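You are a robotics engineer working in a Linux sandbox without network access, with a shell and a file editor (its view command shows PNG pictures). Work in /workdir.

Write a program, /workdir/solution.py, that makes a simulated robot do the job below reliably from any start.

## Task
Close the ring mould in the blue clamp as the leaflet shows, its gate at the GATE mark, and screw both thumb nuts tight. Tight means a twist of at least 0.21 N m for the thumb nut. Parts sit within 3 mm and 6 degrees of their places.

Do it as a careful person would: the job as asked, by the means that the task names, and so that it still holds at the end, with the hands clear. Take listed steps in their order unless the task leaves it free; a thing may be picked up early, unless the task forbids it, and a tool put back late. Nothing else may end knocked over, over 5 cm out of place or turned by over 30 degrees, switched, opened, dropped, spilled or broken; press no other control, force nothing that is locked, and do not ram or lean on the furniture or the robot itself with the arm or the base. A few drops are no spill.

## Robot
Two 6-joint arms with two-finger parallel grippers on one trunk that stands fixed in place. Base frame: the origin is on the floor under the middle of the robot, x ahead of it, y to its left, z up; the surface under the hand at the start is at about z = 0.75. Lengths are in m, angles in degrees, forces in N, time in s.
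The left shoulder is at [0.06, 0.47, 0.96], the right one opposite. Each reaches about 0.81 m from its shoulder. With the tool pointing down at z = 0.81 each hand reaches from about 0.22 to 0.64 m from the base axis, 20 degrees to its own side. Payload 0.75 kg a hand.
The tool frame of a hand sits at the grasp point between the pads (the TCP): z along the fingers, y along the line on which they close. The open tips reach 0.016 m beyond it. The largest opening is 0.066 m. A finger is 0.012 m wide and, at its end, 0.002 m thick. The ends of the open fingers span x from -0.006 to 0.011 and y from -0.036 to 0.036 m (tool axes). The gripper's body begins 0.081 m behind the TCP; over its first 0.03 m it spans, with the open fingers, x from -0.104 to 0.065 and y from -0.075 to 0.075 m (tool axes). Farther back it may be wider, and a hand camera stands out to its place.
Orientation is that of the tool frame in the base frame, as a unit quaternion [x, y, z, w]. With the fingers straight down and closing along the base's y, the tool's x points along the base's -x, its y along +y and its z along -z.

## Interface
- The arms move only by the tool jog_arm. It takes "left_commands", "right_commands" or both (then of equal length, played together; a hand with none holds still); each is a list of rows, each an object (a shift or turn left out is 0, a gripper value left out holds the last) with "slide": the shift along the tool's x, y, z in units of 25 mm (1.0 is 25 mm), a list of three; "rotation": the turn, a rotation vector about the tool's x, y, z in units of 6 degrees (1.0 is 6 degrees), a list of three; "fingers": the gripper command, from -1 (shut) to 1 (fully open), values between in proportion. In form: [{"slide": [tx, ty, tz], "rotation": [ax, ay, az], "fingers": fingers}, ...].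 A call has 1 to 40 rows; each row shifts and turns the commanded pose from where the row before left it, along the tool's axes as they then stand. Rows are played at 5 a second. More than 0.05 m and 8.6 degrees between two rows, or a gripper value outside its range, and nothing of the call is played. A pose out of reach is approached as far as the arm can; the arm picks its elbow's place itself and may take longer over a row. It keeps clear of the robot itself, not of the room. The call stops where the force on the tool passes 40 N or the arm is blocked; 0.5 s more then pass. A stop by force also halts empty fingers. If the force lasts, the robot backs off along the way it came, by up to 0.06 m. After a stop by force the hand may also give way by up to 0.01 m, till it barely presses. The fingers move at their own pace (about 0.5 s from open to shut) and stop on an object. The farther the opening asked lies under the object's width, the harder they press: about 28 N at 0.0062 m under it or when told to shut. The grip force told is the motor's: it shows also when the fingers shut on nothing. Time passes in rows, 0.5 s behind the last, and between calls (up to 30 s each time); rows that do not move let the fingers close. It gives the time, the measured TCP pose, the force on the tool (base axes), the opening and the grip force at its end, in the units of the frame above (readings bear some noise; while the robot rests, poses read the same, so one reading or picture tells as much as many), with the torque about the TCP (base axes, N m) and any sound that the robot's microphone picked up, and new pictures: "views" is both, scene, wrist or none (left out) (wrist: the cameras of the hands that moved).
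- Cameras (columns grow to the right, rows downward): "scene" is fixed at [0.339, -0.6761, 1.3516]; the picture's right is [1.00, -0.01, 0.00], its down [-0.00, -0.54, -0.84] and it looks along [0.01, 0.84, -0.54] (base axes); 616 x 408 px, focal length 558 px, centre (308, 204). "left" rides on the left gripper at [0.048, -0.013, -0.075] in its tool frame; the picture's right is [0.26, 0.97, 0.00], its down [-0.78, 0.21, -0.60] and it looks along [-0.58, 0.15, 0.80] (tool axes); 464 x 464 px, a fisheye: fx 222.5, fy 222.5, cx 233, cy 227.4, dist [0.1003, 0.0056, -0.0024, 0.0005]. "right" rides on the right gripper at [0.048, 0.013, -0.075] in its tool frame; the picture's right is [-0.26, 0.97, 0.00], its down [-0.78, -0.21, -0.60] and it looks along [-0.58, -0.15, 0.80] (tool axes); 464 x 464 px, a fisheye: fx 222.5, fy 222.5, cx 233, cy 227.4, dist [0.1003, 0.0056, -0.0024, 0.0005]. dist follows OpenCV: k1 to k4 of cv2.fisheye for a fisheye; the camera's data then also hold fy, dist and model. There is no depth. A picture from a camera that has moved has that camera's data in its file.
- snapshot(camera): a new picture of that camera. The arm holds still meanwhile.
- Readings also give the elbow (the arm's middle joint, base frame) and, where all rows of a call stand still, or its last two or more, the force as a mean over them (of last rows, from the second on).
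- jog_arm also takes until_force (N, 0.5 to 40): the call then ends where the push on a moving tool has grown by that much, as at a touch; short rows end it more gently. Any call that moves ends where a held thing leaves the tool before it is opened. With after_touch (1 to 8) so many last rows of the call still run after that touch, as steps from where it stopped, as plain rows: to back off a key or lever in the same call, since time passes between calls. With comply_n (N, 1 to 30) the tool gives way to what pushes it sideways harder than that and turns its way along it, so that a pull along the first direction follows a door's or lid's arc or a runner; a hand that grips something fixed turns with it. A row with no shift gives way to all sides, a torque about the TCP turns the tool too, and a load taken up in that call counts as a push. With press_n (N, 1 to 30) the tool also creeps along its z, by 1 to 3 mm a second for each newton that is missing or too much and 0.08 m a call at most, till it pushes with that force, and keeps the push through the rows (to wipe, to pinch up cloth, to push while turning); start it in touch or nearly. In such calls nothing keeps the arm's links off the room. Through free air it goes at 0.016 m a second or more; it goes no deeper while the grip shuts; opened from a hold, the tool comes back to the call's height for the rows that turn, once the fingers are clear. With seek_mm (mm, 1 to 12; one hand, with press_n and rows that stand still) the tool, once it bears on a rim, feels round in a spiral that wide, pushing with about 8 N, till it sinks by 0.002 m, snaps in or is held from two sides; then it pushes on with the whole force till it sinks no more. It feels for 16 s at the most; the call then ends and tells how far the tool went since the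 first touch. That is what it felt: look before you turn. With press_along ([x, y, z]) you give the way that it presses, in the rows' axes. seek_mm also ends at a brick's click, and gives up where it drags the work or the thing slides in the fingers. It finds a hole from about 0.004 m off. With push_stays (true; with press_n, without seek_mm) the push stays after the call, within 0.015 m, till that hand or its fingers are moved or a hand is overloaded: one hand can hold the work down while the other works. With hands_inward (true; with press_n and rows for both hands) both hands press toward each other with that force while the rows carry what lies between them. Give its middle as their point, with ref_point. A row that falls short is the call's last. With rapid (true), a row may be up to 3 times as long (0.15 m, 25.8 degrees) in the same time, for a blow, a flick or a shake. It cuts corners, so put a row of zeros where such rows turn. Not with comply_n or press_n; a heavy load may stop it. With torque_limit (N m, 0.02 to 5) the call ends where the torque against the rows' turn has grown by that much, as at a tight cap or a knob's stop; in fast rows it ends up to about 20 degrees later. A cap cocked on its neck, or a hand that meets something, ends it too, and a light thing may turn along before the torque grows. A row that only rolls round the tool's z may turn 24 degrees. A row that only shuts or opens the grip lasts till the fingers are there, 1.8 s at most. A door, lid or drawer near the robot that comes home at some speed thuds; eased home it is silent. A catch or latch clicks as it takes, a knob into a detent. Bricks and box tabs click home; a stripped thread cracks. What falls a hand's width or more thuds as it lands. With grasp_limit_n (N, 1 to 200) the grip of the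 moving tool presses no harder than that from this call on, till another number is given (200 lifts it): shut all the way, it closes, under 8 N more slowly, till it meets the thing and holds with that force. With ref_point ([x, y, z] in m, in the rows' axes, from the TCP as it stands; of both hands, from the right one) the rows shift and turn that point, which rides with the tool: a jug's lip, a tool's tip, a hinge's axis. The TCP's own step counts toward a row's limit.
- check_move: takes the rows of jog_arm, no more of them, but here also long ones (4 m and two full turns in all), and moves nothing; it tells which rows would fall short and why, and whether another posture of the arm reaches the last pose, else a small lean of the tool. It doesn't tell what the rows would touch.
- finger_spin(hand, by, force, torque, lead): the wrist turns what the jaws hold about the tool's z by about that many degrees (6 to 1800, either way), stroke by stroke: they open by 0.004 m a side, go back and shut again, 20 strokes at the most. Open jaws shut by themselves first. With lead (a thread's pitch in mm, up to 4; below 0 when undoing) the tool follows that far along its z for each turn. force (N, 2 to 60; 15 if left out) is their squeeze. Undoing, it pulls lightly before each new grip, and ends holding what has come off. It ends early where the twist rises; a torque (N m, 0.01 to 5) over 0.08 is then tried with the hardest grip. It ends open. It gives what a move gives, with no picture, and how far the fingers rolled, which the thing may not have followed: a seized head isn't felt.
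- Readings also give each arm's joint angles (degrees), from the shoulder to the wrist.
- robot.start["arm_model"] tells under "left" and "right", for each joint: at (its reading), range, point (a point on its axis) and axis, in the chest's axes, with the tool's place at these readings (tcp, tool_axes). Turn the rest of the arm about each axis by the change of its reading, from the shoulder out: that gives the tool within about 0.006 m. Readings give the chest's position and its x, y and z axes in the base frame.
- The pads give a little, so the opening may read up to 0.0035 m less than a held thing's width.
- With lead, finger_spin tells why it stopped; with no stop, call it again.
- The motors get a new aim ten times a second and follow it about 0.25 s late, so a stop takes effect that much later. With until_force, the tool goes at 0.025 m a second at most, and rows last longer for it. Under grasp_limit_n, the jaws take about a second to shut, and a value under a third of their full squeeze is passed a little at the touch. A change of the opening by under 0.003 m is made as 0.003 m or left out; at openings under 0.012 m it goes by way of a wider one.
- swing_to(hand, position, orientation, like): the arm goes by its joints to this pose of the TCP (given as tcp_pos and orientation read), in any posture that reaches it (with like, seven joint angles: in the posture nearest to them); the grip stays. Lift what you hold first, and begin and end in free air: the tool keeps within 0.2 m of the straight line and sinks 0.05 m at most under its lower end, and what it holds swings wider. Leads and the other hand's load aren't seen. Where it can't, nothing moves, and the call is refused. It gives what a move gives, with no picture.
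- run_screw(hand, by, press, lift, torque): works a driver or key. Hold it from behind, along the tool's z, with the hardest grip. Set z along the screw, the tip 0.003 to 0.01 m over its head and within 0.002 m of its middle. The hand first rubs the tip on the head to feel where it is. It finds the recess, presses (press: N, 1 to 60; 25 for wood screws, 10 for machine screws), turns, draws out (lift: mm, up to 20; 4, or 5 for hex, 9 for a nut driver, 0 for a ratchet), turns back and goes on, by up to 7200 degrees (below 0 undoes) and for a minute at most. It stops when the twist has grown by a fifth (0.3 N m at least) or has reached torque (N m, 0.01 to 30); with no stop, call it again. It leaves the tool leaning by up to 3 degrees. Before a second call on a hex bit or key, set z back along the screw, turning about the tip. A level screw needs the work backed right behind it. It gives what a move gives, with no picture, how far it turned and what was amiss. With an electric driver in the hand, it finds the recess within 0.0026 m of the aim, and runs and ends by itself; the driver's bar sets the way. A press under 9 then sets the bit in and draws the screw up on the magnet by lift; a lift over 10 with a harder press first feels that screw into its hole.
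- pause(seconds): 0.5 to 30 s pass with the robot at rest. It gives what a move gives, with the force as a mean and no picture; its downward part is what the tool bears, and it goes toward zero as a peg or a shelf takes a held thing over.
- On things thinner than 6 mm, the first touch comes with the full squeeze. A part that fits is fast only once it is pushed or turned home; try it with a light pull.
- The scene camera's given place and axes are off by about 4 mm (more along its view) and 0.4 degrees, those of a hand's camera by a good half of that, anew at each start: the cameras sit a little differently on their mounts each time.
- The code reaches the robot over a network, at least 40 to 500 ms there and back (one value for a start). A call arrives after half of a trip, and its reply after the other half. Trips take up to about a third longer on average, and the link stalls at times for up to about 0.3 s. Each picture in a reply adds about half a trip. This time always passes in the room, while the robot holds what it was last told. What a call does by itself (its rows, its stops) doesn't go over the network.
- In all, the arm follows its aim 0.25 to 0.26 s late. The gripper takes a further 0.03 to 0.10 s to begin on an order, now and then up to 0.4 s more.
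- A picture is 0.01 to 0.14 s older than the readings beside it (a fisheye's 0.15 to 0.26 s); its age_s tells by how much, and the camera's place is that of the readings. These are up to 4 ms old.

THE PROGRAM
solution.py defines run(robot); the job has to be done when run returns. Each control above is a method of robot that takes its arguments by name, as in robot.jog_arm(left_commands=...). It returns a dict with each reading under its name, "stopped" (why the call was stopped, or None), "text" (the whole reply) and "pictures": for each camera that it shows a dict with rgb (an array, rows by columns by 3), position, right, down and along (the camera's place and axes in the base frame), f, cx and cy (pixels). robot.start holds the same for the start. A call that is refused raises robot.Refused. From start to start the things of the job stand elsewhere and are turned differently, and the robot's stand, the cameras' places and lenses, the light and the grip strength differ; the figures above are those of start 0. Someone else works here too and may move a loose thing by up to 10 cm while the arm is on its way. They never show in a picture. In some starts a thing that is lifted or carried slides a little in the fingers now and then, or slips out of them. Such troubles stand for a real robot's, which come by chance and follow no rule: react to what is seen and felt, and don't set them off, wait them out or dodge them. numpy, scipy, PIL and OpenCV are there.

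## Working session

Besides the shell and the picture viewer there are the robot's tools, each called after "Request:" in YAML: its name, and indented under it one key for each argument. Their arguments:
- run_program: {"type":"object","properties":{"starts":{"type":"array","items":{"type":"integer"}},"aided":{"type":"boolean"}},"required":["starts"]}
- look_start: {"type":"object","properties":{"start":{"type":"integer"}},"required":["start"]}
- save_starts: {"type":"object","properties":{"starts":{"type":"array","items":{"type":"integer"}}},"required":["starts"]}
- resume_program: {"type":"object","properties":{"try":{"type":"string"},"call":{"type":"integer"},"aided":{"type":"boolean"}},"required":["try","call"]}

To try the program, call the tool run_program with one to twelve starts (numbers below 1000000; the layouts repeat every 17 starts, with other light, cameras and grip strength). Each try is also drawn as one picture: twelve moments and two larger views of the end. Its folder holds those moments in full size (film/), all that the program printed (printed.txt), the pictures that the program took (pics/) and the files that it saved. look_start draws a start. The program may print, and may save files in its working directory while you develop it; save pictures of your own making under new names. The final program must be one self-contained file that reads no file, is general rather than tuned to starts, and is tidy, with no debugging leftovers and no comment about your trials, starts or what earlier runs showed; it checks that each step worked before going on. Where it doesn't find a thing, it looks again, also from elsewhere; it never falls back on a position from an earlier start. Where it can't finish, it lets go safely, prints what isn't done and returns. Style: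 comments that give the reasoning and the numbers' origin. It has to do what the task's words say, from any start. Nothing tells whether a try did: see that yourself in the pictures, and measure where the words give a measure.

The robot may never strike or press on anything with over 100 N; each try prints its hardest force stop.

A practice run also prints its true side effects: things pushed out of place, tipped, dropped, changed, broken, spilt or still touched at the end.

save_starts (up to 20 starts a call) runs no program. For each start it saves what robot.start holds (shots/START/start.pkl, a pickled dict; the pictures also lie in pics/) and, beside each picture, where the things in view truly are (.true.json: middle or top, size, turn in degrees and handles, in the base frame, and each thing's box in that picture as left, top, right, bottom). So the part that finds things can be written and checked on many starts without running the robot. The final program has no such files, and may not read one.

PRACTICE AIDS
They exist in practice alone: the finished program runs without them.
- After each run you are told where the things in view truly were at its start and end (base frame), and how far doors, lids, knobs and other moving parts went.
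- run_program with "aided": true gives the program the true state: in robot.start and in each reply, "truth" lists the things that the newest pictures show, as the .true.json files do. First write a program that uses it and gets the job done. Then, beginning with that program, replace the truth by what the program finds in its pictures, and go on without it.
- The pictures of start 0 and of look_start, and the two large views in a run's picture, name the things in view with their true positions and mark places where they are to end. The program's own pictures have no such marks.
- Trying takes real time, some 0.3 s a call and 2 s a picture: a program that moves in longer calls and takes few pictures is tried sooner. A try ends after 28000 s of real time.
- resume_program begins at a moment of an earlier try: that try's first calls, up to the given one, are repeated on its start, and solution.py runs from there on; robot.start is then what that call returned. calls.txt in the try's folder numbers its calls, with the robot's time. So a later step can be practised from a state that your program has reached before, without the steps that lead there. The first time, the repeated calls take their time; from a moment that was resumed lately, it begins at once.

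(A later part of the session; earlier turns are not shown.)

```bash
cd /workdir; cat dev/src/20_parts.py dev/src/50_plan.py
```

```text
# ---------------------------------------------------------------- the things
# All sizes were measured on the parts, in pictures rectified with a calibrated camera.
# A part's origin is the middle of its underside; the gate end of the clamp and halves is -y.

class Part:
    def __init__(self, name, solids, lines=(), hue=None, turns=1, mark=(), pinch=0, toppled=None):
        self.name, self.solids, self.lines, self.hue = name, list(solids), list(lines), hue
        self.turns = turns  # how many headings look alike
        self.mark = np.array(mark, float) * MM  # spots (x, y) that stand out on its face and tell the gate end
        self.pinch = pinch * MM  # the height of the fingertips over the underside, when it is held
        self.mirrors = hue == "chrome"  # the pins
        self.toppled = toppled  # the same thing as it lies when it has fallen over, with a pose of its own
        self.pose = None  # in the base frame, while it is known
        self.floor = TABLE  # the height of its underside, while it rests
        self.base = None  # the part that it rests on, and goes along with
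        self.fell = False  # out of the fingers; it may then lean on something
        self.turned = self.twist = 0  # how far a nut has been screwed on, and the twist that it last withstood
        if solids:
            self.round = isinstance(solids[0], Rod)
            self.clouds = [solid.surface() for solid in solids]
            self.height = solids[0].top
            self.footprint = np.unique(self.clouds[0] * [1, 1, 0], axis=0)
            self.radius = norm(self.clouds[0][:, :2], axis=1).max()
            self.width = 2 * (self.radius if self.round else solids[0].high[:2].min())
            self.long = self.radius > 0.05  # of the parts that are taken, only the plate
            self.opening = FULL_OPENING if self.long else self.width + 12 * MM  # of the fingers that come to take it

    def rests_on(self, other):
        return self.base is not None and (self.base is other or self.base.rests_on(other))

    def hides(self, pose, eye, points, wider, taller):
        """Which points lie behind the part if it is at `pose`; all are given in the base frame."""
        eye, points = carry(inv(pose), eye), carry(inv(pose), points)
        return np.any([solid.hides(eye, points, wider, taller) for solid in self.solids], axis=0)


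class Toppled(Part):
    def __init__(self, *args, centres, **more):
        super().__init__(*args, **more)
        self.centres = np.array(centres) * MM  # the height of its middle as it lies, and after each quarter turn


ROUND = 24
STUDS = (-55, 55)
PIN_HOLES = (-14, -25), (14, -25)
CORE_HOLE = 0, 12
REST_HEIGHT = 12 * MM  # of the two bars that the plate lies on at first


def make_parts():
    def twice(*args, **more):
        return [Part(*args, **more), Part(*args, **more)]

    pegs = [Rod(6, 14, 21, i * x, j * y) for x, y in ((27.5, 29.5), (19, 40)) for i in (-1, 1) for j in (-1, 1)]
    lettering = [Rod(10, 2, 14, x, -48.5) for x in (-8, 0, 8)]  # stand-ins, lest the white GATE be taken for a pin
    lying_pin = Toppled("lying pin", [Box(19, 7, 0, 7)], hue="chrome", turns=2, pinch=1, centres=(4, 10))
    upturned_nut = Toppled("upturned nut", [Rod(30, 0, 10, chamfer=0.3), Rod(16, 10, 16)], [Rim(16, 16), Rim(8.6, 16)],
                           "brass", ROUND, pinch=2, centres=(5, 15, 11))
    return SimpleNamespace(
        clamp=Part("clamp", [Box(140, 110, 2, 14)] + [Rod(8, 14, 76, x) for x in STUDS] + pegs + lettering, hue="blue",
                   mark=list(itertools.product(range(-11, 12), (-50, -48.5, -47)))),
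        pink=Part("pink half", [Box(48.4, 73.4, 0, 16)],
                  [Rim(8.5, 16, *hole) for hole in PIN_HOLES] + [Rim(24.3, 16, *CORE_HOLE)], "pink",
                  mark=PIN_HOLES, pinch=8),
        yellow=Part("yellow half", [Box(48.4, 73.4, 0, 16)], hue="yellow",
                    mark=[(0, -24), (-1, -22), (1, -22)], pinch=6),
        plate=Part("pressure plate", [Box(140, 48, 0, 8)], [Rim(9.3, 8, x) for x in STUDS], "steel", 2,
                   mark=[(x, 0) for x in STUDS], pinch=2.5),
        board=Part("fittings board", [Box(120, 130, 0, 12)], hue="wood", turns=2),
        core=Part("brass core", [Rod(18, 0, 20, chamfer=1.3)], hue="brass", turns=ROUND, pinch=11.5),
        pins=twice("locating pin", [Rod(8, 0, 20, chamfer=1)], hue="chrome", turns=ROUND, pinch=13, toppled=lying_pin),
        spacers=twice("spacer", [Rod(19.8, 1, 10)], [Rim(9.4, 10)], "black", ROUND, pinch=3.5),
        nuts=twice("thumb nut", [Rod(30, 6, 16, chamfer=0.3), Rod(16, 0, 6)], [Rim(8.6, 16)], "brass", ROUND,
                   pinch=8, toppled=upturned_nut),
        toppled=[lying_pin, upturned_nut])


# One finger, in tool axes (mm), y counted outward from its pad; triangulated from the hand cameras.
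TIP_FRONT, TIP_BACK = np.array([8.04, 0.22, 16.38]) * MM, np.array([-1.38, 0.06, 16.07]) * MM
HEEL, KNUCKLE = np.array([-24.46, 6.49, -48.22]) * MM, np.array([19.63, 24.35, -37.82]) * MM
TIP_THICKNESS = 2.43 * MM * Y
TIPS = np.array([3.3, 0, 16.2]) * MM  # midway between the ends of the two pads
FINGER = [np.array([TIP_FRONT, TIP_BACK, TIP_FRONT + TIP_THICKNESS, TIP_BACK + TIP_THICKNESS,
                    HEEL, KNUCKLE, HEEL + 19 * MM * Y, KNUCKLE - 19 * MM * Y]),
          np.array([(17.3 + 9.4 * c, y, -48.5 + 9.4 * s) for c, s, _ in ring(12) for y in (6.5, 28.3)]) * MM,
          np.array(list(itertools.product((-24, 20), (6.5, 30), (-50, -81)))) * MM]
FINGER_PLANES = [ConvexHull(hull).equations for hull in FINGER]
BODY = np.array(list(itertools.product((-104, 65), (-75, 75), (-81, -140)))) * MM  # from the task's figures
FULL_OPENING = 66 * MM
PAD_GIVE = 1.5 * MM  # how much less than a hard thing's width the opening reads


def on_finger(points, side, opening):
    return (points + opening / 2 * Y) * [1, side, 1]


def behind_fingers(eye, points, opening):
    """Which points (in the tool) a finger hides from the eye."""
    hidden = np.zeros(len(points), bool)
    for side, planes in itertools.product((-1, 1), FINGER_PLANES):
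        start, end = ((p * [1, side, 1] - opening / 2 * Y) @ planes[:, :3].T + planes[:, 3] for p in (eye, points))
        t = start / (start - end + 1e-12)
        hidden |= np.where(end < start, t, 0).max(1) < np.where(end > start, t, 1).min(1).clip(max=1)
    return hidden


def finger_edges(opening):
    """The stretches of both fingers' outline that stand out against the table."""
    stretches = ((TIP_FRONT, TIP_BACK, 0.2, 0.8), (TIP_BACK, HEEL, 0.05, 0.9),
                 (TIP_FRONT + TIP_THICKNESS, KNUCKLE, 0.05, 0.7))
    inside = np.array([4, 8, -20]) * MM
    return Part("fingers", [], [Line(*on_finger(np.array([a + s * (b - a), a + t * (b - a), inside]), side, opening))
                                for side in (-1, 1) for a, b, s, t in stretches], "black")


# ---------------------------------------------------------------- choosing grasps

DOWN = frame(rotation=np.diag([-1.0, 1.0, -1.0]))  # fingers down; the camera is on the side of -x
BODY_PLANES = ConvexHull(BODY).equations
ROOM_TO_RELEASE = 6 * MM  # how much wider than the part the fingers open
# As check_move tells, the robot won't bring these points of the hand (rail ends, motor, wrist) under this x.
BULK, TRUNK = np.array([(0, -60, -120), (0, 60, -120), (-90, 0, -120), (0, 0, -200)]) * MM, 0.197
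LIFT = 0.1  # the highest that a part is carried over the table: 24 mm over the studs


def hand_gaps(tool, opening, obstacles):
    """The gaps between the hand and the table, the trunk and each solid near it."""
    corners = carry(tool, np.vstack([on_finger(np.vstack(FINGER), side, opening) for side in (-1, 1)] + [BODY]))
    gaps = [corners[:, 2].min() - TABLE, carry(tool, BULK)[:, 0].min() - TRUNK]
    for part in obstacles:
        if apart(part.pose, tool) < part.radius + 0.17:
            local, to_tool = carry(inv(part.pose), corners), inv(tool) @ part.pose
            for solid, cloud in zip(part.solids, part.clouds):
                gap = np.maximum(solid.outside(local), local[:, 2] - solid.top).min()
                points = carry(to_tool, cloud)
                folded = np.c_[points[:, 0], abs(points[:, 1]) - opening / 2, points[:, 2]]
                for where, planes in [(points, BODY_PLANES)] + [(folded, planes) for planes in FINGER_PLANES]:
                    gap = min(gap, (where @ planes[:, :3].T + planes[:, 3]).max(1).min())
                gaps.append(gap)
    return np.array(gaps)


def strain(arm, tool, rise):
    """How awkward a pose is for the arm, from which it also has to go up by `rise`; inf if it can't."""
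    high = raised(tool, rise)
    if min(arm.reserve(tool), arm.reserve(high)) < 0:
        return np.inf
    joints = arm.joints_for(high)
    balks = sum(abs(arm.joints_for(tool) - balked).max() < 8 * DEG for balked in arm.balked)
    return (max(0, 42 * DEG - joints[2]) / (20 * DEG)) ** 2 + 0.1 * (joints[5] / (90 * DEG)) ** 2 + 4 * balks


def easiest(arm, choices, opening, obstacles, rise, limit=np.inf):
    """Of (cost, tool pose, anything) choices the cheapest under `limit`, counting strain and nearness to obstacles."""
    def nearness(tool):
        gaps = hand_gaps(tool, opening, obstacles)
        return 3 * np.exp(-gaps / (2 * MM)).sum() if gaps.min() > -0.5 * MM else np.inf

    # Both take time to work out, so they are only added to the choice that is in the lead.
    surcharges = (lambda tool: strain(arm, tool, rise)), nearness
    queue = sorted((cost, number, 0, tool, extra) for number, (cost, tool, extra) in enumerate(choices))
    while queue and queue[0][0] < limit:
        cost, number, added, tool, extra = queue[0]
        if added == len(surcharges):
            return cost, tool, extra
        heapq.heapreplace(queue, (cost + surcharges[added](tool), number, added + 1, tool, extra))
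    return np.inf, None, None


def likenesses(part, pose):
    return [pose @ turn(Z, 2 * np.pi * k / part.turns) for k in range(part.turns)]


def holds(part, upright):
    """The ways to hold a part, as (cost, pose of the tool in the part).

    Leaning about the line of closing leaves the pads flat on the part, and each 10 degrees
    of it add some 30 mm to the arm's reach.
    """
    if part.round:
        headings, shifts = [0], [0]
    else:
        across = 0 if part.solids[0].high[0] > part.solids[0].high[1] else np.pi / 2
        headings, shifts = across + np.arange(2 // part.turns) * np.pi, [0] if part.mirrors else (-20, -10, 0, 10, 20)
    for heading, shift, lean in itertools.product(headings, shifts, [0] if upright else range(-20, 51, 10)):
        corner = (TIP_FRONT - TIPS)[0] * abs(np.sin(lean * DEG))
        tips = frame([shift * MM, 0, part.pinch + corner]) @ turn(Y, -lean * DEG) @ DOWN
        yield (lean / 22) ** 2 + (shift / 15) ** 2, turn(Z, heading) @ tips @ frame(-TIPS)


def ways_to_take(part, pose, hold):
    """Choices for easiest(). The far plate may be taken askew: the closing pads set it square."""
    tips, across = frame(carry(hold, TIPS)), hold[:3, 1]
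    skews = itertools.product((0, -10, 10, -20, 20, -27, 27), (0, -4, 4, -8, 8)) if part.long else [(0, 0)]
    for (skew, roll), likeness in itertools.product(skews, likenesses(part, pose)):
        askew = turn(Z, skew * DEG) @ turn(np.cross(across, Z), roll * DEG)
        lower = part.width / 2 * abs(np.sin(roll * DEG))  # so that the higher fingertip still meets the part's side
        yield (skew / 10) ** 2 + (roll / 3) ** 2, likeness @ raised(tips, -lower) @ askew @ inv(tips) @ hold, likeness


def plan_move(arm, part, source, goals, obstacles, upright=False, limit=np.inf):
    """The cheapest way for one arm to take the part from the pose `source` to one of the (cost, pose) `goals`."""
    best = SimpleNamespace(cost=limit, arm=None)
    for cost, hold in sorted(holds(part, upright), key=lambda way: way[0]):
        if cost >= best.cost:
            break
        ways = ways_to_take(part, source, hold)
        taking, tool, likeness = easiest(arm, ways, part.opening, obstacles, 0.05, best.cost - cost)
        if tool is not None:
            putting, _, goal = best_way_to_put(arm, part, hold, goals, obstacles, best.cost - cost - taking)
            if goal is not None:
                best = SimpleNamespace(cost=cost + taking + putting, arm=arm, tool=tool, source=likeness, goal=goal)
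    return best


def best_way_to_put(arm, part, hold, goals, obstacles, limit=np.inf):
    """The result of easiest() for a part that is held so; its last item is the pose that the part gets."""
    choices = [(cost, pose @ hold, pose) for cost, goal in goals for pose in likenesses(part, goal)]
    rise = TABLE + LIFT - choices[0][2][2, 3] if choices else 0
    return easiest(arm, choices, part.width + ROOM_TO_RELEASE, obstacles, rise, limit)


def tipping_hold(part, lean=-40):
    """The tool's pose in a toppled part, which is taken at a lean of -40 degrees and stood up at 50.

    Leaning farther either way, the hand's body would meet the table.
    """
    return frame(part.centres[0] * Z) @ turn(Y, -lean * DEG) @ DOWN @ frame(2 * MM * Z - TIPS)


def plan_tipping(arms, part, source, obstacles, limit=np.inf):
    """The arm and heading that are best for giving a part at the pose `source` a quarter turn on the table."""
    best = SimpleNamespace(cost=limit, arm=None)
    for arm, heading in itertools.product(arms, likenesses(part, source) if source[2, 3] < TABLE + 4 * MM else []):
        arc = [raised(heading @ tipping_hold(part, lean), 6 * MM) for lean in range(-40, 51, 10)]
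        if min(map(arm.reserve, arc)) > 0 and np.ptp([arm.joints_for(tool)[5] for tool in arc]) < np.pi:
            cost = sum(easiest(arm, [(0, tool, None)], part.opening, obstacles, 0.03)[0] for tool in arc[::3]) / 2
            if cost < best.cost:
                best = SimpleNamespace(cost=cost, arm=arm, source=heading)
    return best


def viewpoint(arm, target, distance, roll=0, lean=0, sideways=0):
    """A pose that shows `target` in the upper half of the picture, where no finger is; angles in degrees.

    The outward lean is changed as far as the arm needs.
    """
    outward = turn(Z, np.arctan2(*(target - arm.shoulder)[1::-1]))
    in_tool = arm.mount[:3, 3] * [1, 0, 1] + carry(turn(Y, -6 * DEG), distance * Z)
    for more in sorted(range(-30, 80, 3), key=abs):
        attitude = outward @ turn(X, sideways * DEG) @ turn(Y, -(lean + more) * DEG) @ turn(Z, roll * DEG) @ DOWN
        tool = frame(target) @ attitude @ frame(-in_tool)
        if arm.reserve(tool) > 0 and arm.joints_for(tool)[2] > 30 * DEG:
            return tool
    raise Trouble("a place is too far away to be looked at")


# ---------------------------------------------------------------- sliding the clamp

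UPRIGHT_REACH = 0.575  # from the shoulder; an upright hand at a nut then still has the elbow bent by 30 degrees
GYRATION = 0.065  # the clamp's friction torque over its friction force, from how it turns when pulled at a stud
STUD_OPENING = 22 * MM


def overreach(arm, pose):
    """How far the farther stud of a clamp at this pose is beyond an upright hand's reach."""
    return norm((carry(pose, np.outer(STUDS, X) * MM) - arm.shoulder)[:, :2], axis=1).max() - UPRIGHT_REACH


def pulled(pose, stud, way):
    """The clamp's pose after its stud (a point in the clamp) has been drawn along a short `way`."""
    at = carry(pose, stud)
    lever = (at - pose[:3, 3]) * [1, 1, 0]
    return frame(at + way, np.cross(lever, way) / (lever @ lever + GYRATION ** 2)) @ frame(-at) @ pose


def plan_pull(arm, clamp, clutter, obstacles):
    """The pull at a stud that does most to bring both studs within reach, or None if none gains 5 mm.

    The fingers close along the pull, for across it the stud would slip out.
    """
    def room(pose):
        return clutter.query(carry(pose, clamp.footprint))[0].min()

    pulls, margin = [], min(8 * MM, room(clamp.pose) - 1 * MM)
    for x, direction in itertools.product(STUDS, ring(36)):
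        stud, pose = np.array([x, 0, 26]) * MM, clamp.pose
        for length in np.arange(5, 100, 5) * MM:
            pose = pulled(pose, stud, 5 * MM * direction)
            if room(pose) < margin:
                break
            if overreach(arm, pose) < overreach(arm, clamp.pose) - 5 * MM:
                pulls.append((max(overreach(arm, pose), -0.012) + 0.15 * length, stud, direction, length))
    for _, stud, direction, length in sorted(pulls, key=lambda pull: pull[0]):
        tips = frame(carry(clamp.pose, stud), Z * np.arctan2(direction[1], direction[0]))
        choices = []
        for heading, skew, lean, roll in itertools.product((-90, 90), (0, -20, 20), (0, -15, 15), (0, -5, 5)):
            attitude = turn(Z, (heading + skew) * DEG) @ turn(X, roll * DEG) @ turn(Y, lean * DEG) @ DOWN
            tool = tips @ attitude @ frame(-TIPS)
            at_end = strain(arm, frame(direction * length) @ tool, 0.06)
            choices.append(((skew / 20) ** 2 + (lean / 20) ** 2 + (roll / 6) ** 2 + at_end, tool, None))
        cost, tool, _ = easiest(arm, choices, STUD_OPENING, obstacles, 0.06)
        if cost < 6:
            return SimpleNamespace(tool=tool, stud=stud, direction=direction, length=length)
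    return None
```

```bash
cd /workdir; cat dev/src/40_arm.py; cat dev/src/30_vision.py
```

```text
# ---------------------------------------------------------------- the arms
# Joints: waist, shoulder, elbow, forearm roll, wrist pitch, wrist roll; all 0 with the arm stretched upward.

JOINT_AXES = Z, Y, Y, Z, Y, Z
# The arm model's ranges with a reserve; the elbow also keeps off its straight position.
LOWEST = np.array([-160, -60, 14, -120, 15, -165]) * DEG
HIGHEST = np.array([160, 80, 150, 120, 120, 165]) * DEG
STROKE = 155 * DEG  # the wrist rolls this far to either side to screw a nut on
# How far a motor's aim leads its joint while that slides, from the lag in either direction.
FRICTION = np.array([0.2, 0.75, 0.38, 0.02, 0.04, 0.1]) * DEG
STIFFNESS = np.array([80, 80, 80, 20, 20, 20])  # N m per radian, from lag against force reading


class Arm:
    """One arm. Poses are those of the true tool: the readings, corrected by an offset for each joint."""

    def __init__(self, robot, side):
        self.robot, self.side = robot, side
        model = robot.start["arm_model"][side]
        point = np.array(model["point"])
        self.shoulder = point[1] + robot.start["chest position"]
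        self.links = norm(point[3] - point[1]), norm(point[5] - point[3]), norm(model["tcp"] - point[5])
        self.offset, self.calibrated = np.zeros(6), False
        self.bias = np.zeros(6)  # the lead of the aims that a load takes up
        self.balked = []  # postures that it didn't get to
        self.held = self.grip = None  # the part in the fingers, and its pose in the tool
        self.hold = None  # the tool's pose in that part, as it was taken
        self.read(robot.start)
        self.aim = self.joints.copy()
        picture = robot.start["pictures"][side]
        axes = Rotation.from_matrix(np.c_[picture["right"], picture["down"], picture["along"]]).as_matrix()
        self.mount = inv(self.tool) @ frame(picture["position"], axes)

    def forward(self, joints, jacobian=False):
        pose, axes, origins = frame(self.shoulder), [], []
        upper, lower, hand = self.links
        for angle, axis, length in zip(joints, JOINT_AXES, (0, upper, lower, 0, hand, 0)):
            axes.append(pose[:3, :3] @ axis)
            origins.append(pose[:3, 3])
            pose = pose @ turn(axis, angle) @ frame(Z * length)
        return np.cross(axes, pose[:3, 3] - np.array(origins)).T if jacobian else pose

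    def inverse(self, pose):
        """Joint angles with the elbow up; the elbow is straight where the pose is out of reach."""
        upper, lower, hand = self.links
        wrist = pose[:3, 3] - hand * pose[:3, 2] - self.shoulder
        waist = np.arctan2(wrist[1], wrist[0])
        elbow = np.arccos(np.clip((wrist @ wrist - upper ** 2 - lower ** 2) / (2 * upper * lower), -1, 1))
        shoulder = np.arccos(wrist[2] / norm(wrist)) - np.arctan2(lower * np.sin(elbow), upper + lower * np.cos(elbow))
        r = turn(Y, -shoulder - elbow) @ turn(Z, -waist) @ pose
        return np.array([waist, shoulder, elbow, np.arctan2(r[1, 2], r[0, 2]),
                         np.arccos(np.clip(r[2, 2], -1, 1)), np.arctan2(r[2, 1], -r[2, 0])])

    def joints_for(self, tool):
        return self.inverse(tool) - self.offset

    def reserve(self, tool):
        """The least angle that any joint has left to its limit at this pose."""
        joints = self.joints_for(tool)
        return np.minimum(joints - LOWEST, HIGHEST - joints).min()

    def read(self, reply):
        self.reply = reply
        self.opening = reply[self.side + "_opening"]
        self.joints = self.inverse(frame(reply[self.side + "_tcp_pos"],
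                                         Rotation.from_quat(reply[self.side + "_orientation"]).as_matrix()))
        self.tool = self.forward(self.joints + self.offset)
        if self.held:
            self.held.pose = self.tool @ self.grip

    def jog(self, rows, **options):
        self.read(self.robot.jog_arm(**{self.side + "_commands": rows}, **options))
        stopped = self.reply["stopped"]
        if stopped or "out of reach" in self.reply["text"]:
            self.aim = self.joints.copy()  # the robot has dropped the pose it was told
        if self.held and self.opening < self.held.width - 5 * MM:
            part, self.held = self.held, None
            part.fell = True
            raise Trouble(f"the {part.name} has left the fingers")
        if stopped:
            raise Trouble(f"the {self.side} arm was stopped: {stopped}")

    def play(self, aims):
        """Send the motors through these aims, a row for each unless that is over a row's limits."""
        rows, last = [], self.aim
        for aim in aims:
            step = inv(self.forward(last)) @ self.forward(aim)
            count = int(max(norm(step[:3, 3]) / 0.04, norm(rotvec(step)) / (7.5 * DEG))) + 1
            poses = [self.forward(joints) for joints in np.linspace(last, aim, count + 1)]
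            for a, b in zip(poses, poses[1:]):
                step = inv(a) @ b
                rows.append({"slide": (step[:3, 3] / 0.025).tolist(), "rotation": (rotvec(step) / (6 * DEG)).tolist()})
            last = aim
        self.aim = last
        for first in range(0, len(rows), 40):
            self.jog(rows[first:first + 40])

    def follow(self, path, force=None):
        """Lead the joints along `path`, each aim ahead by its friction; `force` is to act on the work.

        In free air (no force given) any lag beyond the friction is put down to the load.
        """
        start = self.joints
        push = 0 if force is None else self.forward(start, True).T @ force / STIFFNESS
        leads = np.clip(5 * np.diff([start, *path], axis=0), -FRICTION, FRICTION)
        aims = list(path + leads + self.bias + push)
        if len(aims) == 1:
            # The robot passes over changes of under 1.5 mm, so a small one goes by way of
            # a detour that stays within the shoulder's friction and moves nothing.
            aims.insert(0, aims[0] - np.eye(6)[1] * np.copysign(0.5 * DEG, leads[0, 1]))
        self.play(aims)
        if force is None:
            # Each move ends with a scatter of some 0.2 degrees, so short ones only count in part.
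            travel, lag = self.joints - start, self.aim - self.joints - self.bias
            friction = np.clip(lag + 5 * travel * (travel * leads[-1] > 0), -FRICTION, FRICTION)
            self.bias += (0.35 + 0.5 * ramp(abs(travel).max(), 0, 15 * DEG)) * (lag - friction)

    def swing(self, tool):
        """Go by the joints, starting and ending gently."""
        goal = self.joints_for(tool)
        length = max(norm((tool - self.tool)[:3, 3]) / 0.025, abs(goal - self.joints).max() / (5 * DEG))
        share = (1 - np.cos(np.linspace(0, np.pi, int(length) + 3)[1:, None])) / 2
        self.follow(self.joints + share * (goal - self.joints))

    def line(self, tool, step=8 * MM, force=None):
        """Go straight to a pose whose orientation is about the present one."""
        shift = (self.tool - tool)[:3, 3]
        left = np.linspace(1, 0, int(norm(shift) / step) + 2)[1:]
        self.follow([self.joints_for(frame(share * shift) @ tool) for share in left], force)

    def orbit(self, pivot, axis, angle, force=None):
        """Carry the hand round an axis of the pose `pivot`; gives the pose that it should end at."""
        poses = [pivot @ turn(axis, share * angle) @ inv(pivot) @ self.tool for share in np.linspace(0, 1, 20)[1:]]
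        self.follow([self.joints_for(pose) for pose in poses], force)
        return poses[-1]

    def steer(self, tool, force=None):
        """Go to a pose nearby, leaning the hand about its load to take up the last 1.5 mm.

        The wrist has next to no friction and does that better than the arm's joints can.
        """
        if norm(rotvec(tool @ inv(self.tool))) > 12 * DEG or self.reserve(tool) < -2 * DEG:
            raise Trouble(f"the {self.side} arm can't go straight to where it is needed")
        wrist, pivot = -Z * self.links[2], carry(tool, self.point())
        gap = (carry(self.tool, wrist) - carry(tool, wrist)) * [1, 1, 0]
        gap *= min(1, 1.5 * MM / (norm(gap) + 1e-9)) * (norm(gap) < 4 * MM)
        lever = carry(tool, wrist) - pivot
        self.line(frame(pivot, np.cross(lever, gap) / (lever @ lever)) @ frame(-pivot) @ tool, force=force)

    def point(self):
        """What is being aimed, in the tool: the held part's underside, or the fingertips."""
        return self.grip[:3, 3] if self.held else TIPS

    def settle(self, tool, across, height=1 * MM):
        """Correct the pose until it is right within these bounds; after eight tries, three times as much will do."""
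        for slack in [1] * 8 + [3] * 4:
            error = (carry(tool, self.point()) - carry(self.tool, self.point())) / slack
            angle = norm(rotvec(tool @ inv(self.tool))) / slack
            if norm(error[:2]) < across and abs(error[2]) < height and angle < 1 * DEG:
                return
            self.steer(tool)
        self.balked.append(self.joints_for(tool))
        raise Trouble(f"the {self.side} arm doesn't get to where it is needed")

    def roll(self, angle, step=23 * DEG, **options):
        """Turn the wrist alone; gives how far it went."""
        before, count = self.joints[5], int(abs(angle) / step) + 1
        self.aim = self.aim + np.eye(6)[5] * angle
        self.jog([{"rotation": [0, 0, angle / count / (6 * DEG)]}] * count, **options)
        return self.joints[5] - before

    def twist(self):
        """The torque with which the work resists a forward roll; the wrist's friction adds up to 0.1 N m."""
        return -self.tool[:3, 2] @ self.reply[self.side + "_torque"]

    def relax(self):
        """Take all push off the work."""
        self.play([self.joints + self.bias])

    def fingers(self, opening):
        self.jog([{"fingers": float(np.clip(2 * opening / FULL_OPENING - 1, -1, 1))}, {}])

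    def close_on(self, name, width):
        self.relax()
        self.fingers(0)
        self.check_grip(name, width)

    def check_grip(self, name, width):
        if abs(self.opening + PAD_GIVE - width) > 3 * MM:
            raise Trouble(f"the fingers aren't closed on the {name}")

    def look(self):
        self.jog([{}], views="wrist")
        return View(self.reply["pictures"][self.side], self.tool, self.mount, self.opening, self.held)


# ---------------------------------------------------------------- seeing

class View:
    """A picture of a hand camera; `eye` is the camera's pose, `mount` its pose in the tool."""

    def __init__(self, picture, tool, mount, opening, held=None):
        self.picture, self.tool, self.opening, self.held, self.hues = picture, tool, opening, held, {}
        self.set_mount(mount)
        # The grey table fills most of every picture and serves as the white point.
        rgb = picture["rgb"].astype(np.float32)
        soft = cv2.GaussianBlur(rgb, (0, 0), 1)
        grey = (self.free > 0) & (np.ptp(soft, axis=2) < 0.25 * soft.max(2)) & (soft.max(2) > 50)
        self.rgb = rgb / np.median(soft[grey] if grey.any() else soft[self.free > 0], axis=0)
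        r, g, b = np.moveaxis(self.rgb, 2, 0)
        self.tones = np.dstack([(r + g + b) / 3, r - g, (r + g) / 2 - b])

    def set_mount(self, mount):
        """Place the camera, and mask the fingers and the dark rim of the fisheye."""
        self.mount, self.eye = mount, self.tool @ mount
        row, column = np.indices(self.picture["rgb"].shape[:2])
        free = ((np.hypot(column - self.picture["cx"], row - self.picture["cy"]) < 255) & (row < 400)).astype(np.uint8)
        self.lens_area = free.copy()
        share = np.linspace(0, 1, 7)[:, None, None, None]
        for side, hull in itertools.product((-1, 1), FINGER):
            filled = (hull[:, None] * share + hull[None] * (1 - share)).reshape(-1, 3)
            pixels = self.project(carry(self.tool, on_finger(filled, side, self.opening)))
            cv2.fillConvexPoly(free, cv2.convexHull(np.round(pixels).astype(np.int32)), 0)
        self.free = cv2.erode(free, np.ones((5, 5), np.uint8), borderValue=0)

    def project(self, points):
        picture, p = self.picture, carry(inv(self.eye), points)
        off_axis = np.hypot(p[..., 0], p[..., 1]) + 1e-12
        angle = np.arctan2(off_axis, p[..., 2])
        scale = angle * np.polyval([*picture["dist"][::-1], 1], np.minimum(angle, 1.6) ** 2) / off_axis
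        # The camera's data count from the pixels' corners, arrays from their middles.
        centre = picture["cx"] - 0.5, picture["cy"] - 0.5
        return p[..., :2] * scale[..., None] * [picture["f"], picture["fy"]] + centre

    def hue(self, name):
        """How much each pixel looks like that material, from 0 to 1."""
        if not self.hues:
            soft = cv2.GaussianBlur(self.rgb, (0, 0), 0.8)
            r, g, b = np.moveaxis(soft / (soft.sum(2, keepdims=True) + 0.1), 2, 0)
            light = soft.mean(2)
            self.hues = {"blue": ramp(b - r, 0.05, 0.15),
                         "pink": ramp(r - g, 0.05, 0.11) * ramp(b - g, -0.05, -0.01),
                         "yellow": ramp(g - b, 0.12, 0.2),
                         "brass": ramp(g - b, 0.06, 0.12),
                         "wood": ramp(g - b, 0.03, 0.07) * ramp(r - b, 0.04, 0.1),
                         "steel": ramp(np.ptp([r, g, b], axis=0), 0.14, 0.07) * ramp(light, 0.3, 0.5),
                         "black": ramp(light, 0.95, 0.55)}
        return self.hues[name]

    def bare(self, points):
        """Which of these points are seen to have the table's grey."""
        pixels = self.project(points)
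        light, *tints = sample(cv2.GaussianBlur(self.tones, (0, 0), 1), pixels).T
        return (sample(self.free, pixels, cv2.INTER_NEAREST) > 0) & (light > 0.5) & (np.hypot(*tints) < 0.1 * light)


def ramp(value, none, full):
    return np.clip((value - none) / (full - none), 0, 1)


def sample(image, pixels, mode=cv2.INTER_LINEAR):
    flat = pixels.ndim == 2
    pixels = (pixels[None] if flat else pixels).astype(np.float32)
    values = cv2.remap(image, pixels[..., 0], pixels[..., 1], mode)
    return values[0] if flat else values


def outline(view, part, pose, others):
    """Points on the part's visible edges: in space, in the picture, and their outward normals there."""
    eye = carry(inv(pose), view.eye[:3, 3])
    step = 2.5 * norm(eye) / view.picture["f"]
    shapes = part.solids[:1] + part.lines
    if part.mirrors and part.round:  # only a pin's end stands out, with the near side of its chamfer shining
        shapes = [Rim(7, 19, *0.7 * eye[:2] / norm(eye[:2]), hole=False)]
    edges = [edge for shape in shapes for edge in shape.edges(eye, step)]
    local, along, inward = (np.vstack([np.broadcast_to(e[k], e[0].shape) for e in edges]) for k in range(3))
    number = np.concatenate([np.full(len(e[0]), i) for i, e in enumerate(edges)])
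    silhouette = np.array([e[3] for e in edges])[number]
    points = carry(pose, local)
    pixels = view.project(points)
    free = view.lens_area if part is view.held or not part.solids else view.free
    seen = sample(free, pixels, cv2.INTER_NEAREST) > 0
    if part is view.held:
        seen &= ~behind_fingers(view.mount[:3, 3], carry(inv(view.tool), points), view.opening)
    share = seen[silhouette].mean()
    if part.solids:
        seen &= ~part.hides(pose, view.eye[:3, 3], points, -0.2 * MM, -0.2 * MM)
    for other in others:
        if other is not part:
            its_pose = pose @ inv(part.pose) @ other.pose if other.rests_on(part) else other.pose
            # An edge just beside a nearer one is lost in it; but a thing doesn't hide what rests on it.
            if apart(its_pose, pose) < 0.2:
                seen &= ~other.hides(its_pose, view.eye[:3, 3], points, 1.2 * MM, -1 * MM)
    normals = (view.project(carry(pose, local + along * 1e-4)) - pixels) @ [[0, 1], [-1, 0]]
    normals /= norm(normals, axis=1, keepdims=True) + 1e-12
    normals[((view.project(carry(pose, local + inward * 1e-4)) - pixels) * normals).sum(1) > 0] *= -1
    o = SimpleNamespace(points=points[seen], pixels=pixels[seen], normals=normals[seen], free=free,
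                        silhouette=silhouette[seen], share=share, sharp=np.ones(seen.sum(), bool))
    # Two parallel edges less than 3 px apart blur into one, which lies at neither.
    i, j = cKDTree(o.pixels).query_pairs(4, output_type="ndarray").T
    merged = ((number[seen][i] != number[seen][j]) & (o.silhouette[i] | o.silhouette[j])
              & (abs((o.normals[i] * o.normals[j]).sum(1)) > 0.7)
              & (abs(((o.pixels[i] - o.pixels[j]) * o.normals[i]).sum(1)) < 3)
              & (norm(o.points[i] - o.points[j], axis=1) > 2 * step))
    o.sharp[i[merged]] = o.sharp[j[merged]] = False
    return o


def find_edges(view, o, reach, hue):
    """All edges within `reach` px along each outline point's normal: their offsets, and a merit of 0 to 1."""
    offsets = np.arange(-reach - 1.5, reach + 1.51, 0.5)
    pixels = o.pixels[:, None] + o.normals[:, None] * offsets[:, None]
    along = (o.normals @ [[0, 1], [-1, 0]])[:, None]
    profile = sum(sample(view.tones, pixels + k * along, cv2.INTER_CUBIC) for k in (-1, 0, 1)) / 3
    contrast = norm(profile[:, 4:] - profile[:, :-4], axis=2)
    before, here, after = contrast[:, :-2], contrast[:, 1:-1], contrast[:, 2:]
    peak = (here >= before) & (here > after) & (sample(o.free, pixels[:, 3:-3], cv2.INTER_NEAREST) > 0)
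    shift = np.clip(0.25 * (before - after) / np.minimum(before - 2 * here + after, -1e-6), -0.25, 0.25)
    merit = peak * ramp(here, 0.04, 0.2)  # grain alone makes contrasts of up to 0.04
    if hue not in ("steel", "chrome", "brass"):  # bare metal mirrors its surroundings; paint ends at the silhouette
        inside, outside = (sample(view.hue(hue), pixels[:, 3:-3] + k * o.normals[:, None]) for k in (-2, 2.5))
        merit *= np.where(o.silhouette[:, None], 0.08 + 0.92 * ramp(inside - outside, 0, 0.6), 1)
    return offsets[3:-3] + shift, merit


def moved(pose, pivot, change):
    """`pose` after a shift and turn given in the axes of `pivot`, about its origin."""
    return pivot @ frame(change[:3], change[3:]) @ inv(pivot) @ pose


def slopes(view, o, pivot):
    """How far each outline point moves along its normal (px) for each of the six changes."""
    shift = np.stack([((view.project(o.points + axis * 1e-5) - o.pixels) * o.normals).sum(1) / 1e-5
                      for axis in pivot[:3, :3].T], 1)
    return np.c_[shift, np.cross(carry(inv(pivot), o.points), shift)]


def fit(sights, pose, pivot, doubt, others, reaches):
    """Fit a part's edges to pictures; `sights` are (view, part) pairs that share the pose.

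    `doubt` holds the prior's standard deviations (3 in mm, 3 in degrees) in the axes of `pivot`.
    Edges are sought within each of `reaches` (px) in turn. The result has the pose, its
    information matrix, the `spread` left in its place, the `share` of the silhouette that is in the picture,
    the part of that which has an edge within a pixel (`match`), and a `score` over all edges to rank fits by.
    """
    change = np.zeros(6)
    prior = np.diag(1 / (np.array(doubt) * np.repeat([MM, DEG], 3)) ** 2)
    for reach in reaches:
        outlines = [(view, part, outline(view, part, moved(pose, pivot, change), others)) for view, part in sights]
        if min(len(o.points) for _, _, o in outlines) < 6:
            return SimpleNamespace(pose=pose, spread=np.inf, share=0, match=0, score=0)
        slope, offset, merit, silhouette, sharp = map(np.concatenate, zip(*[
            (slopes(view, o, pivot), *find_edges(view, o, reach, part.hue), o.silhouette, o.sharp)
            for view, part, o in outlines]))
        step = np.zeros(6)
        for scale in reach * np.array([1, 0.7, 0.5, 0.5, 0.35, 0.35]):  # stray edges lose their say by degrees
            miss = offset - (slope @ step)[:, None]
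            trust = merit / (1 + (miss / scale) ** 2) ** 2 * (silhouette | (reach < 4))[:, None]
            # An edge is good to half a pixel, two that have merged to a pixel and a half.
            trust /= np.maximum(trust.sum(1, keepdims=True), 1) * np.where(sharp, 0.5, 1.5)[:, None] ** 2
            information = slope.T @ (slope * trust.sum(1)[:, None])
            step = np.linalg.solve(information + prior, slope.T @ (trust * offset).sum(1) - prior @ change)
        change = change + step
    close = ((merit > 0.05) & (abs(miss) < np.where(sharp, 1, 2)[:, None])).any(1)
    return SimpleNamespace(pose=moved(pose, pivot, change), information=information,
                           spread=np.sqrt(np.trace(inv(information + prior)[:2, :2])),
                           share=outlines[0][2].share, match=(close & silhouette).sum() / max(silhouette.sum(), 1),
                           score=(np.sqrt(merit) / (1 + (miss / 0.7) ** 2)).max(1).mean())


def best_fit(view, part, guesses, doubt, others, pivot=None):
    """The best of a wide and a narrow fit from each guess: the wide one may slip onto a stronger edge nearby."""
    return max((fit([(view, part)], pose, pose if pivot is None else pivot, doubt, others, reaches)
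                for pose in guesses for reaches in ((3, 2, 2) if part.round else (7, 5, 4, 3, 2, 2), (2, 2))),
               key=lambda found: found.score)


def grid(half, cell):
    steps = np.arange(-int(half / cell), int(half / cell) + 1) * cell
    return np.dstack([*np.meshgrid(steps, steps), np.zeros((len(steps),) * 2)])


def correlate(image, kernel):
    return cv2.filter2D(image.astype(np.float32), -1, kernel.astype(np.float32), borderType=cv2.BORDER_CONSTANT)


def face_likeness(view, part, pixels, cell, yaws):
    """For each heading, how well the outline and colour of the part's upper face fit at each place of a plane."""
    seen = sample(view.free, pixels, cv2.INTER_NEAREST)
    colour, tones = sample(view.hue(part.hue), pixels) * seen, sample(view.tones, pixels)
    slope = cv2.Sobel(tones, cv2.CV_32F, 1, 0) / 8 + 1j * cv2.Sobel(tones, cv2.CV_32F, 0, 1) / 8
    # Edge directions as doubled angles, of length 1 where the contrast is well over the grain's.
    field = (slope ** 2).sum(2) / ((abs(slope) ** 2).sum(2) + 0.03 ** 2) * cv2.erode(seen, np.ones((3, 3), np.uint8))
    for yaw in yaws:
        distance = part.solids[0].outside(carry(turn(Z, -yaw), grid(part.radius + 3 * cell, cell)))
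        rows, columns = np.gradient(distance, cell)
        border = np.exp(-0.5 * (distance / (0.8 * cell)) ** 2)
        border, face = border / border.sum(), (distance < 0) / (distance < 0).sum()
        normal = (columns + 1j * rows) ** 2 * border
        edges = correlate(field.real, normal.real) + correlate(field.imag, normal.imag)
        yield (edges / np.maximum(correlate(seen, border), 0.6)
               * correlate(colour, face) / np.maximum(correlate(seen, face), 0.5))


def pin_likeness(view, part, pixels, cell, yaws):
    """The same for a pin, which mirrors the ground and is partly lost in it.

    A standing one shows its end as a grey disc, a lying one its upper side as a grey bar, which gets dim
    where it mirrors the hand. Both have something darker or coloured on every side.
    """
    def mean(image, radius):
        inside = norm(grid(radius, cell), axis=2) < radius
        return correlate(image, inside / inside.sum())

    def whiteness(tones):
        return tones[..., 0] - norm(tones[..., 1:], axis=2)

    def at(image, spots, yaw):
        offsets = np.round(carry(turn(Z, yaw), spots)[:, 1::-1] / cell).astype(int)
        return np.array([np.roll(image, -offset, (0, 1)) for offset in offsets])

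    tones, seen = sample(view.tones, pixels), sample(view.free, pixels, cv2.INTER_NEAREST)
    disc, patch = mean(tones, 2.8 * MM), whiteness(mean(tones, 1.5 * MM))
    grey = np.minimum(whiteness(disc), patch)
    grey *= (grey > (0.75 if part.round else 0.55)) & (grey > 0.86 * disc[..., 0]) & (mean(seen, 6 * MM) > 0.95)
    longer = 0 if part.round else 8.5 * MM
    for yaw in yaws:
        white = at(grey, np.outer(np.linspace(-0.7, 0.7, 5), longer * X), yaw).min(0) + 1e-6
        around = at(patch, ring(8) * (5.2 * MM + longer * X), yaw)
        worst, usual = 1 - around.max(0) / white, 1 - around.mean(0) / white
        # The faintest pins stand out by 0.16 on the whole, and by 0.07 on their worst side.
        yield (white > 0.5) * ramp(worst, 0.01, 0.07) * (0.7 * ramp(usual, 0, 0.2) + 0.3 * usual)


def search(view, part, floor, centre, radius, yaw=None, count=3):
    """The likeliest places of an upright part whose underside is at height `floor`: (likeness, pose), best first.

    The picture is mapped onto the plane of the part's upper face, where that has its true size and form.
    """
    cell = 1 * MM if part.radius < 0.02 else 2 * MM
    plane = grid(radius + part.radius + 5 * cell, cell)
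    pixels = view.project(plane + [centre[0], centre[1], floor + part.height])
    yaws = np.arange(0, 180, 9 if part.mirrors else 3) * DEG if yaw is None else yaw + np.arange(-8, 9, 2) * DEG
    if part.round:
        yaws = [yaw or 0]
    scores = list((pin_likeness if part.mirrors else face_likeness)(view, part, pixels, cell, yaws))
    best, heading = np.max(scores, 0) * (norm(plane, axis=2) <= radius), np.argmax(scores, 0)
    found = []
    for _ in range(count):
        at = np.unravel_index(best.argmax(), best.shape)
        found.append((best[at], frame(plane[at] + [centre[0], centre[1], floor], Z * yaws[heading[at]])))
        best[norm(plane - plane[at], axis=2) < max(part.radius / 3, 5 * MM)] = 0
    return found


def locate(view, part, pose, radius, doubt, others):
    """The fit of a resting part at `pose`, or failing that within `radius` of it; None if it isn't seen."""
    def best_place():
        return search(view, part, pose[2, 3], pose[:2, 3], radius, yaw_of(pose), 1)[0]

    if part.mirrors:
        # A glint on the near side of the chamfer draws the search up to 2 mm toward the eye.
        likeness, guess = best_place()
        away = (guess - view.eye)[:3, 3] * [1, 1, 0]
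        guesses = [guess, frame(2 * MM * away / norm(away)) @ guess]
        return best_fit(view, part, guesses, doubt, others) if likeness > 0.3 else None
    found = best_fit(view, part, [pose], doubt, others)
    if radius and found.match < 0.85:
        other = best_fit(view, part, [best_place()[1]], doubt, others)
        # A box that is mostly hidden would fit anywhere along the one edge that shows.
        if other.score > found.score and (part.round or other.spread < 0.3 * MM):
            found = other
    return found if found.match > 0.6 and found.match * found.score > 0.24 and found.share > 0.25 else None


def read_mark(view, part, pose):
    """The pose with the part's mark at the right end, and whether the mark is plain to see."""
    def light(spots, pose):
        pixels = view.project(carry(pose, np.c_[spots, np.full(len(spots), part.height)]))
        seen = sample(view.free, pixels, cv2.INTER_NEAREST) > 0
        return np.log(sample(view.tones, pixels)[seen, 0] + 0.05) if seen.mean() > 0.6 else np.array([np.nan])

    if not len(part.mark):
        return pose, True
    face = np.median(light(part.solids[0].surface()[:, :2] * 0.9, pose))
    other = pose @ turn(Z, np.pi)
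    here, there = (abs(light(part.mark, way).mean() - face) for way in (pose, other))
    return pose if here >= there else other, (abs(here - there) if part.turns == 1 else here) > 0.15
```

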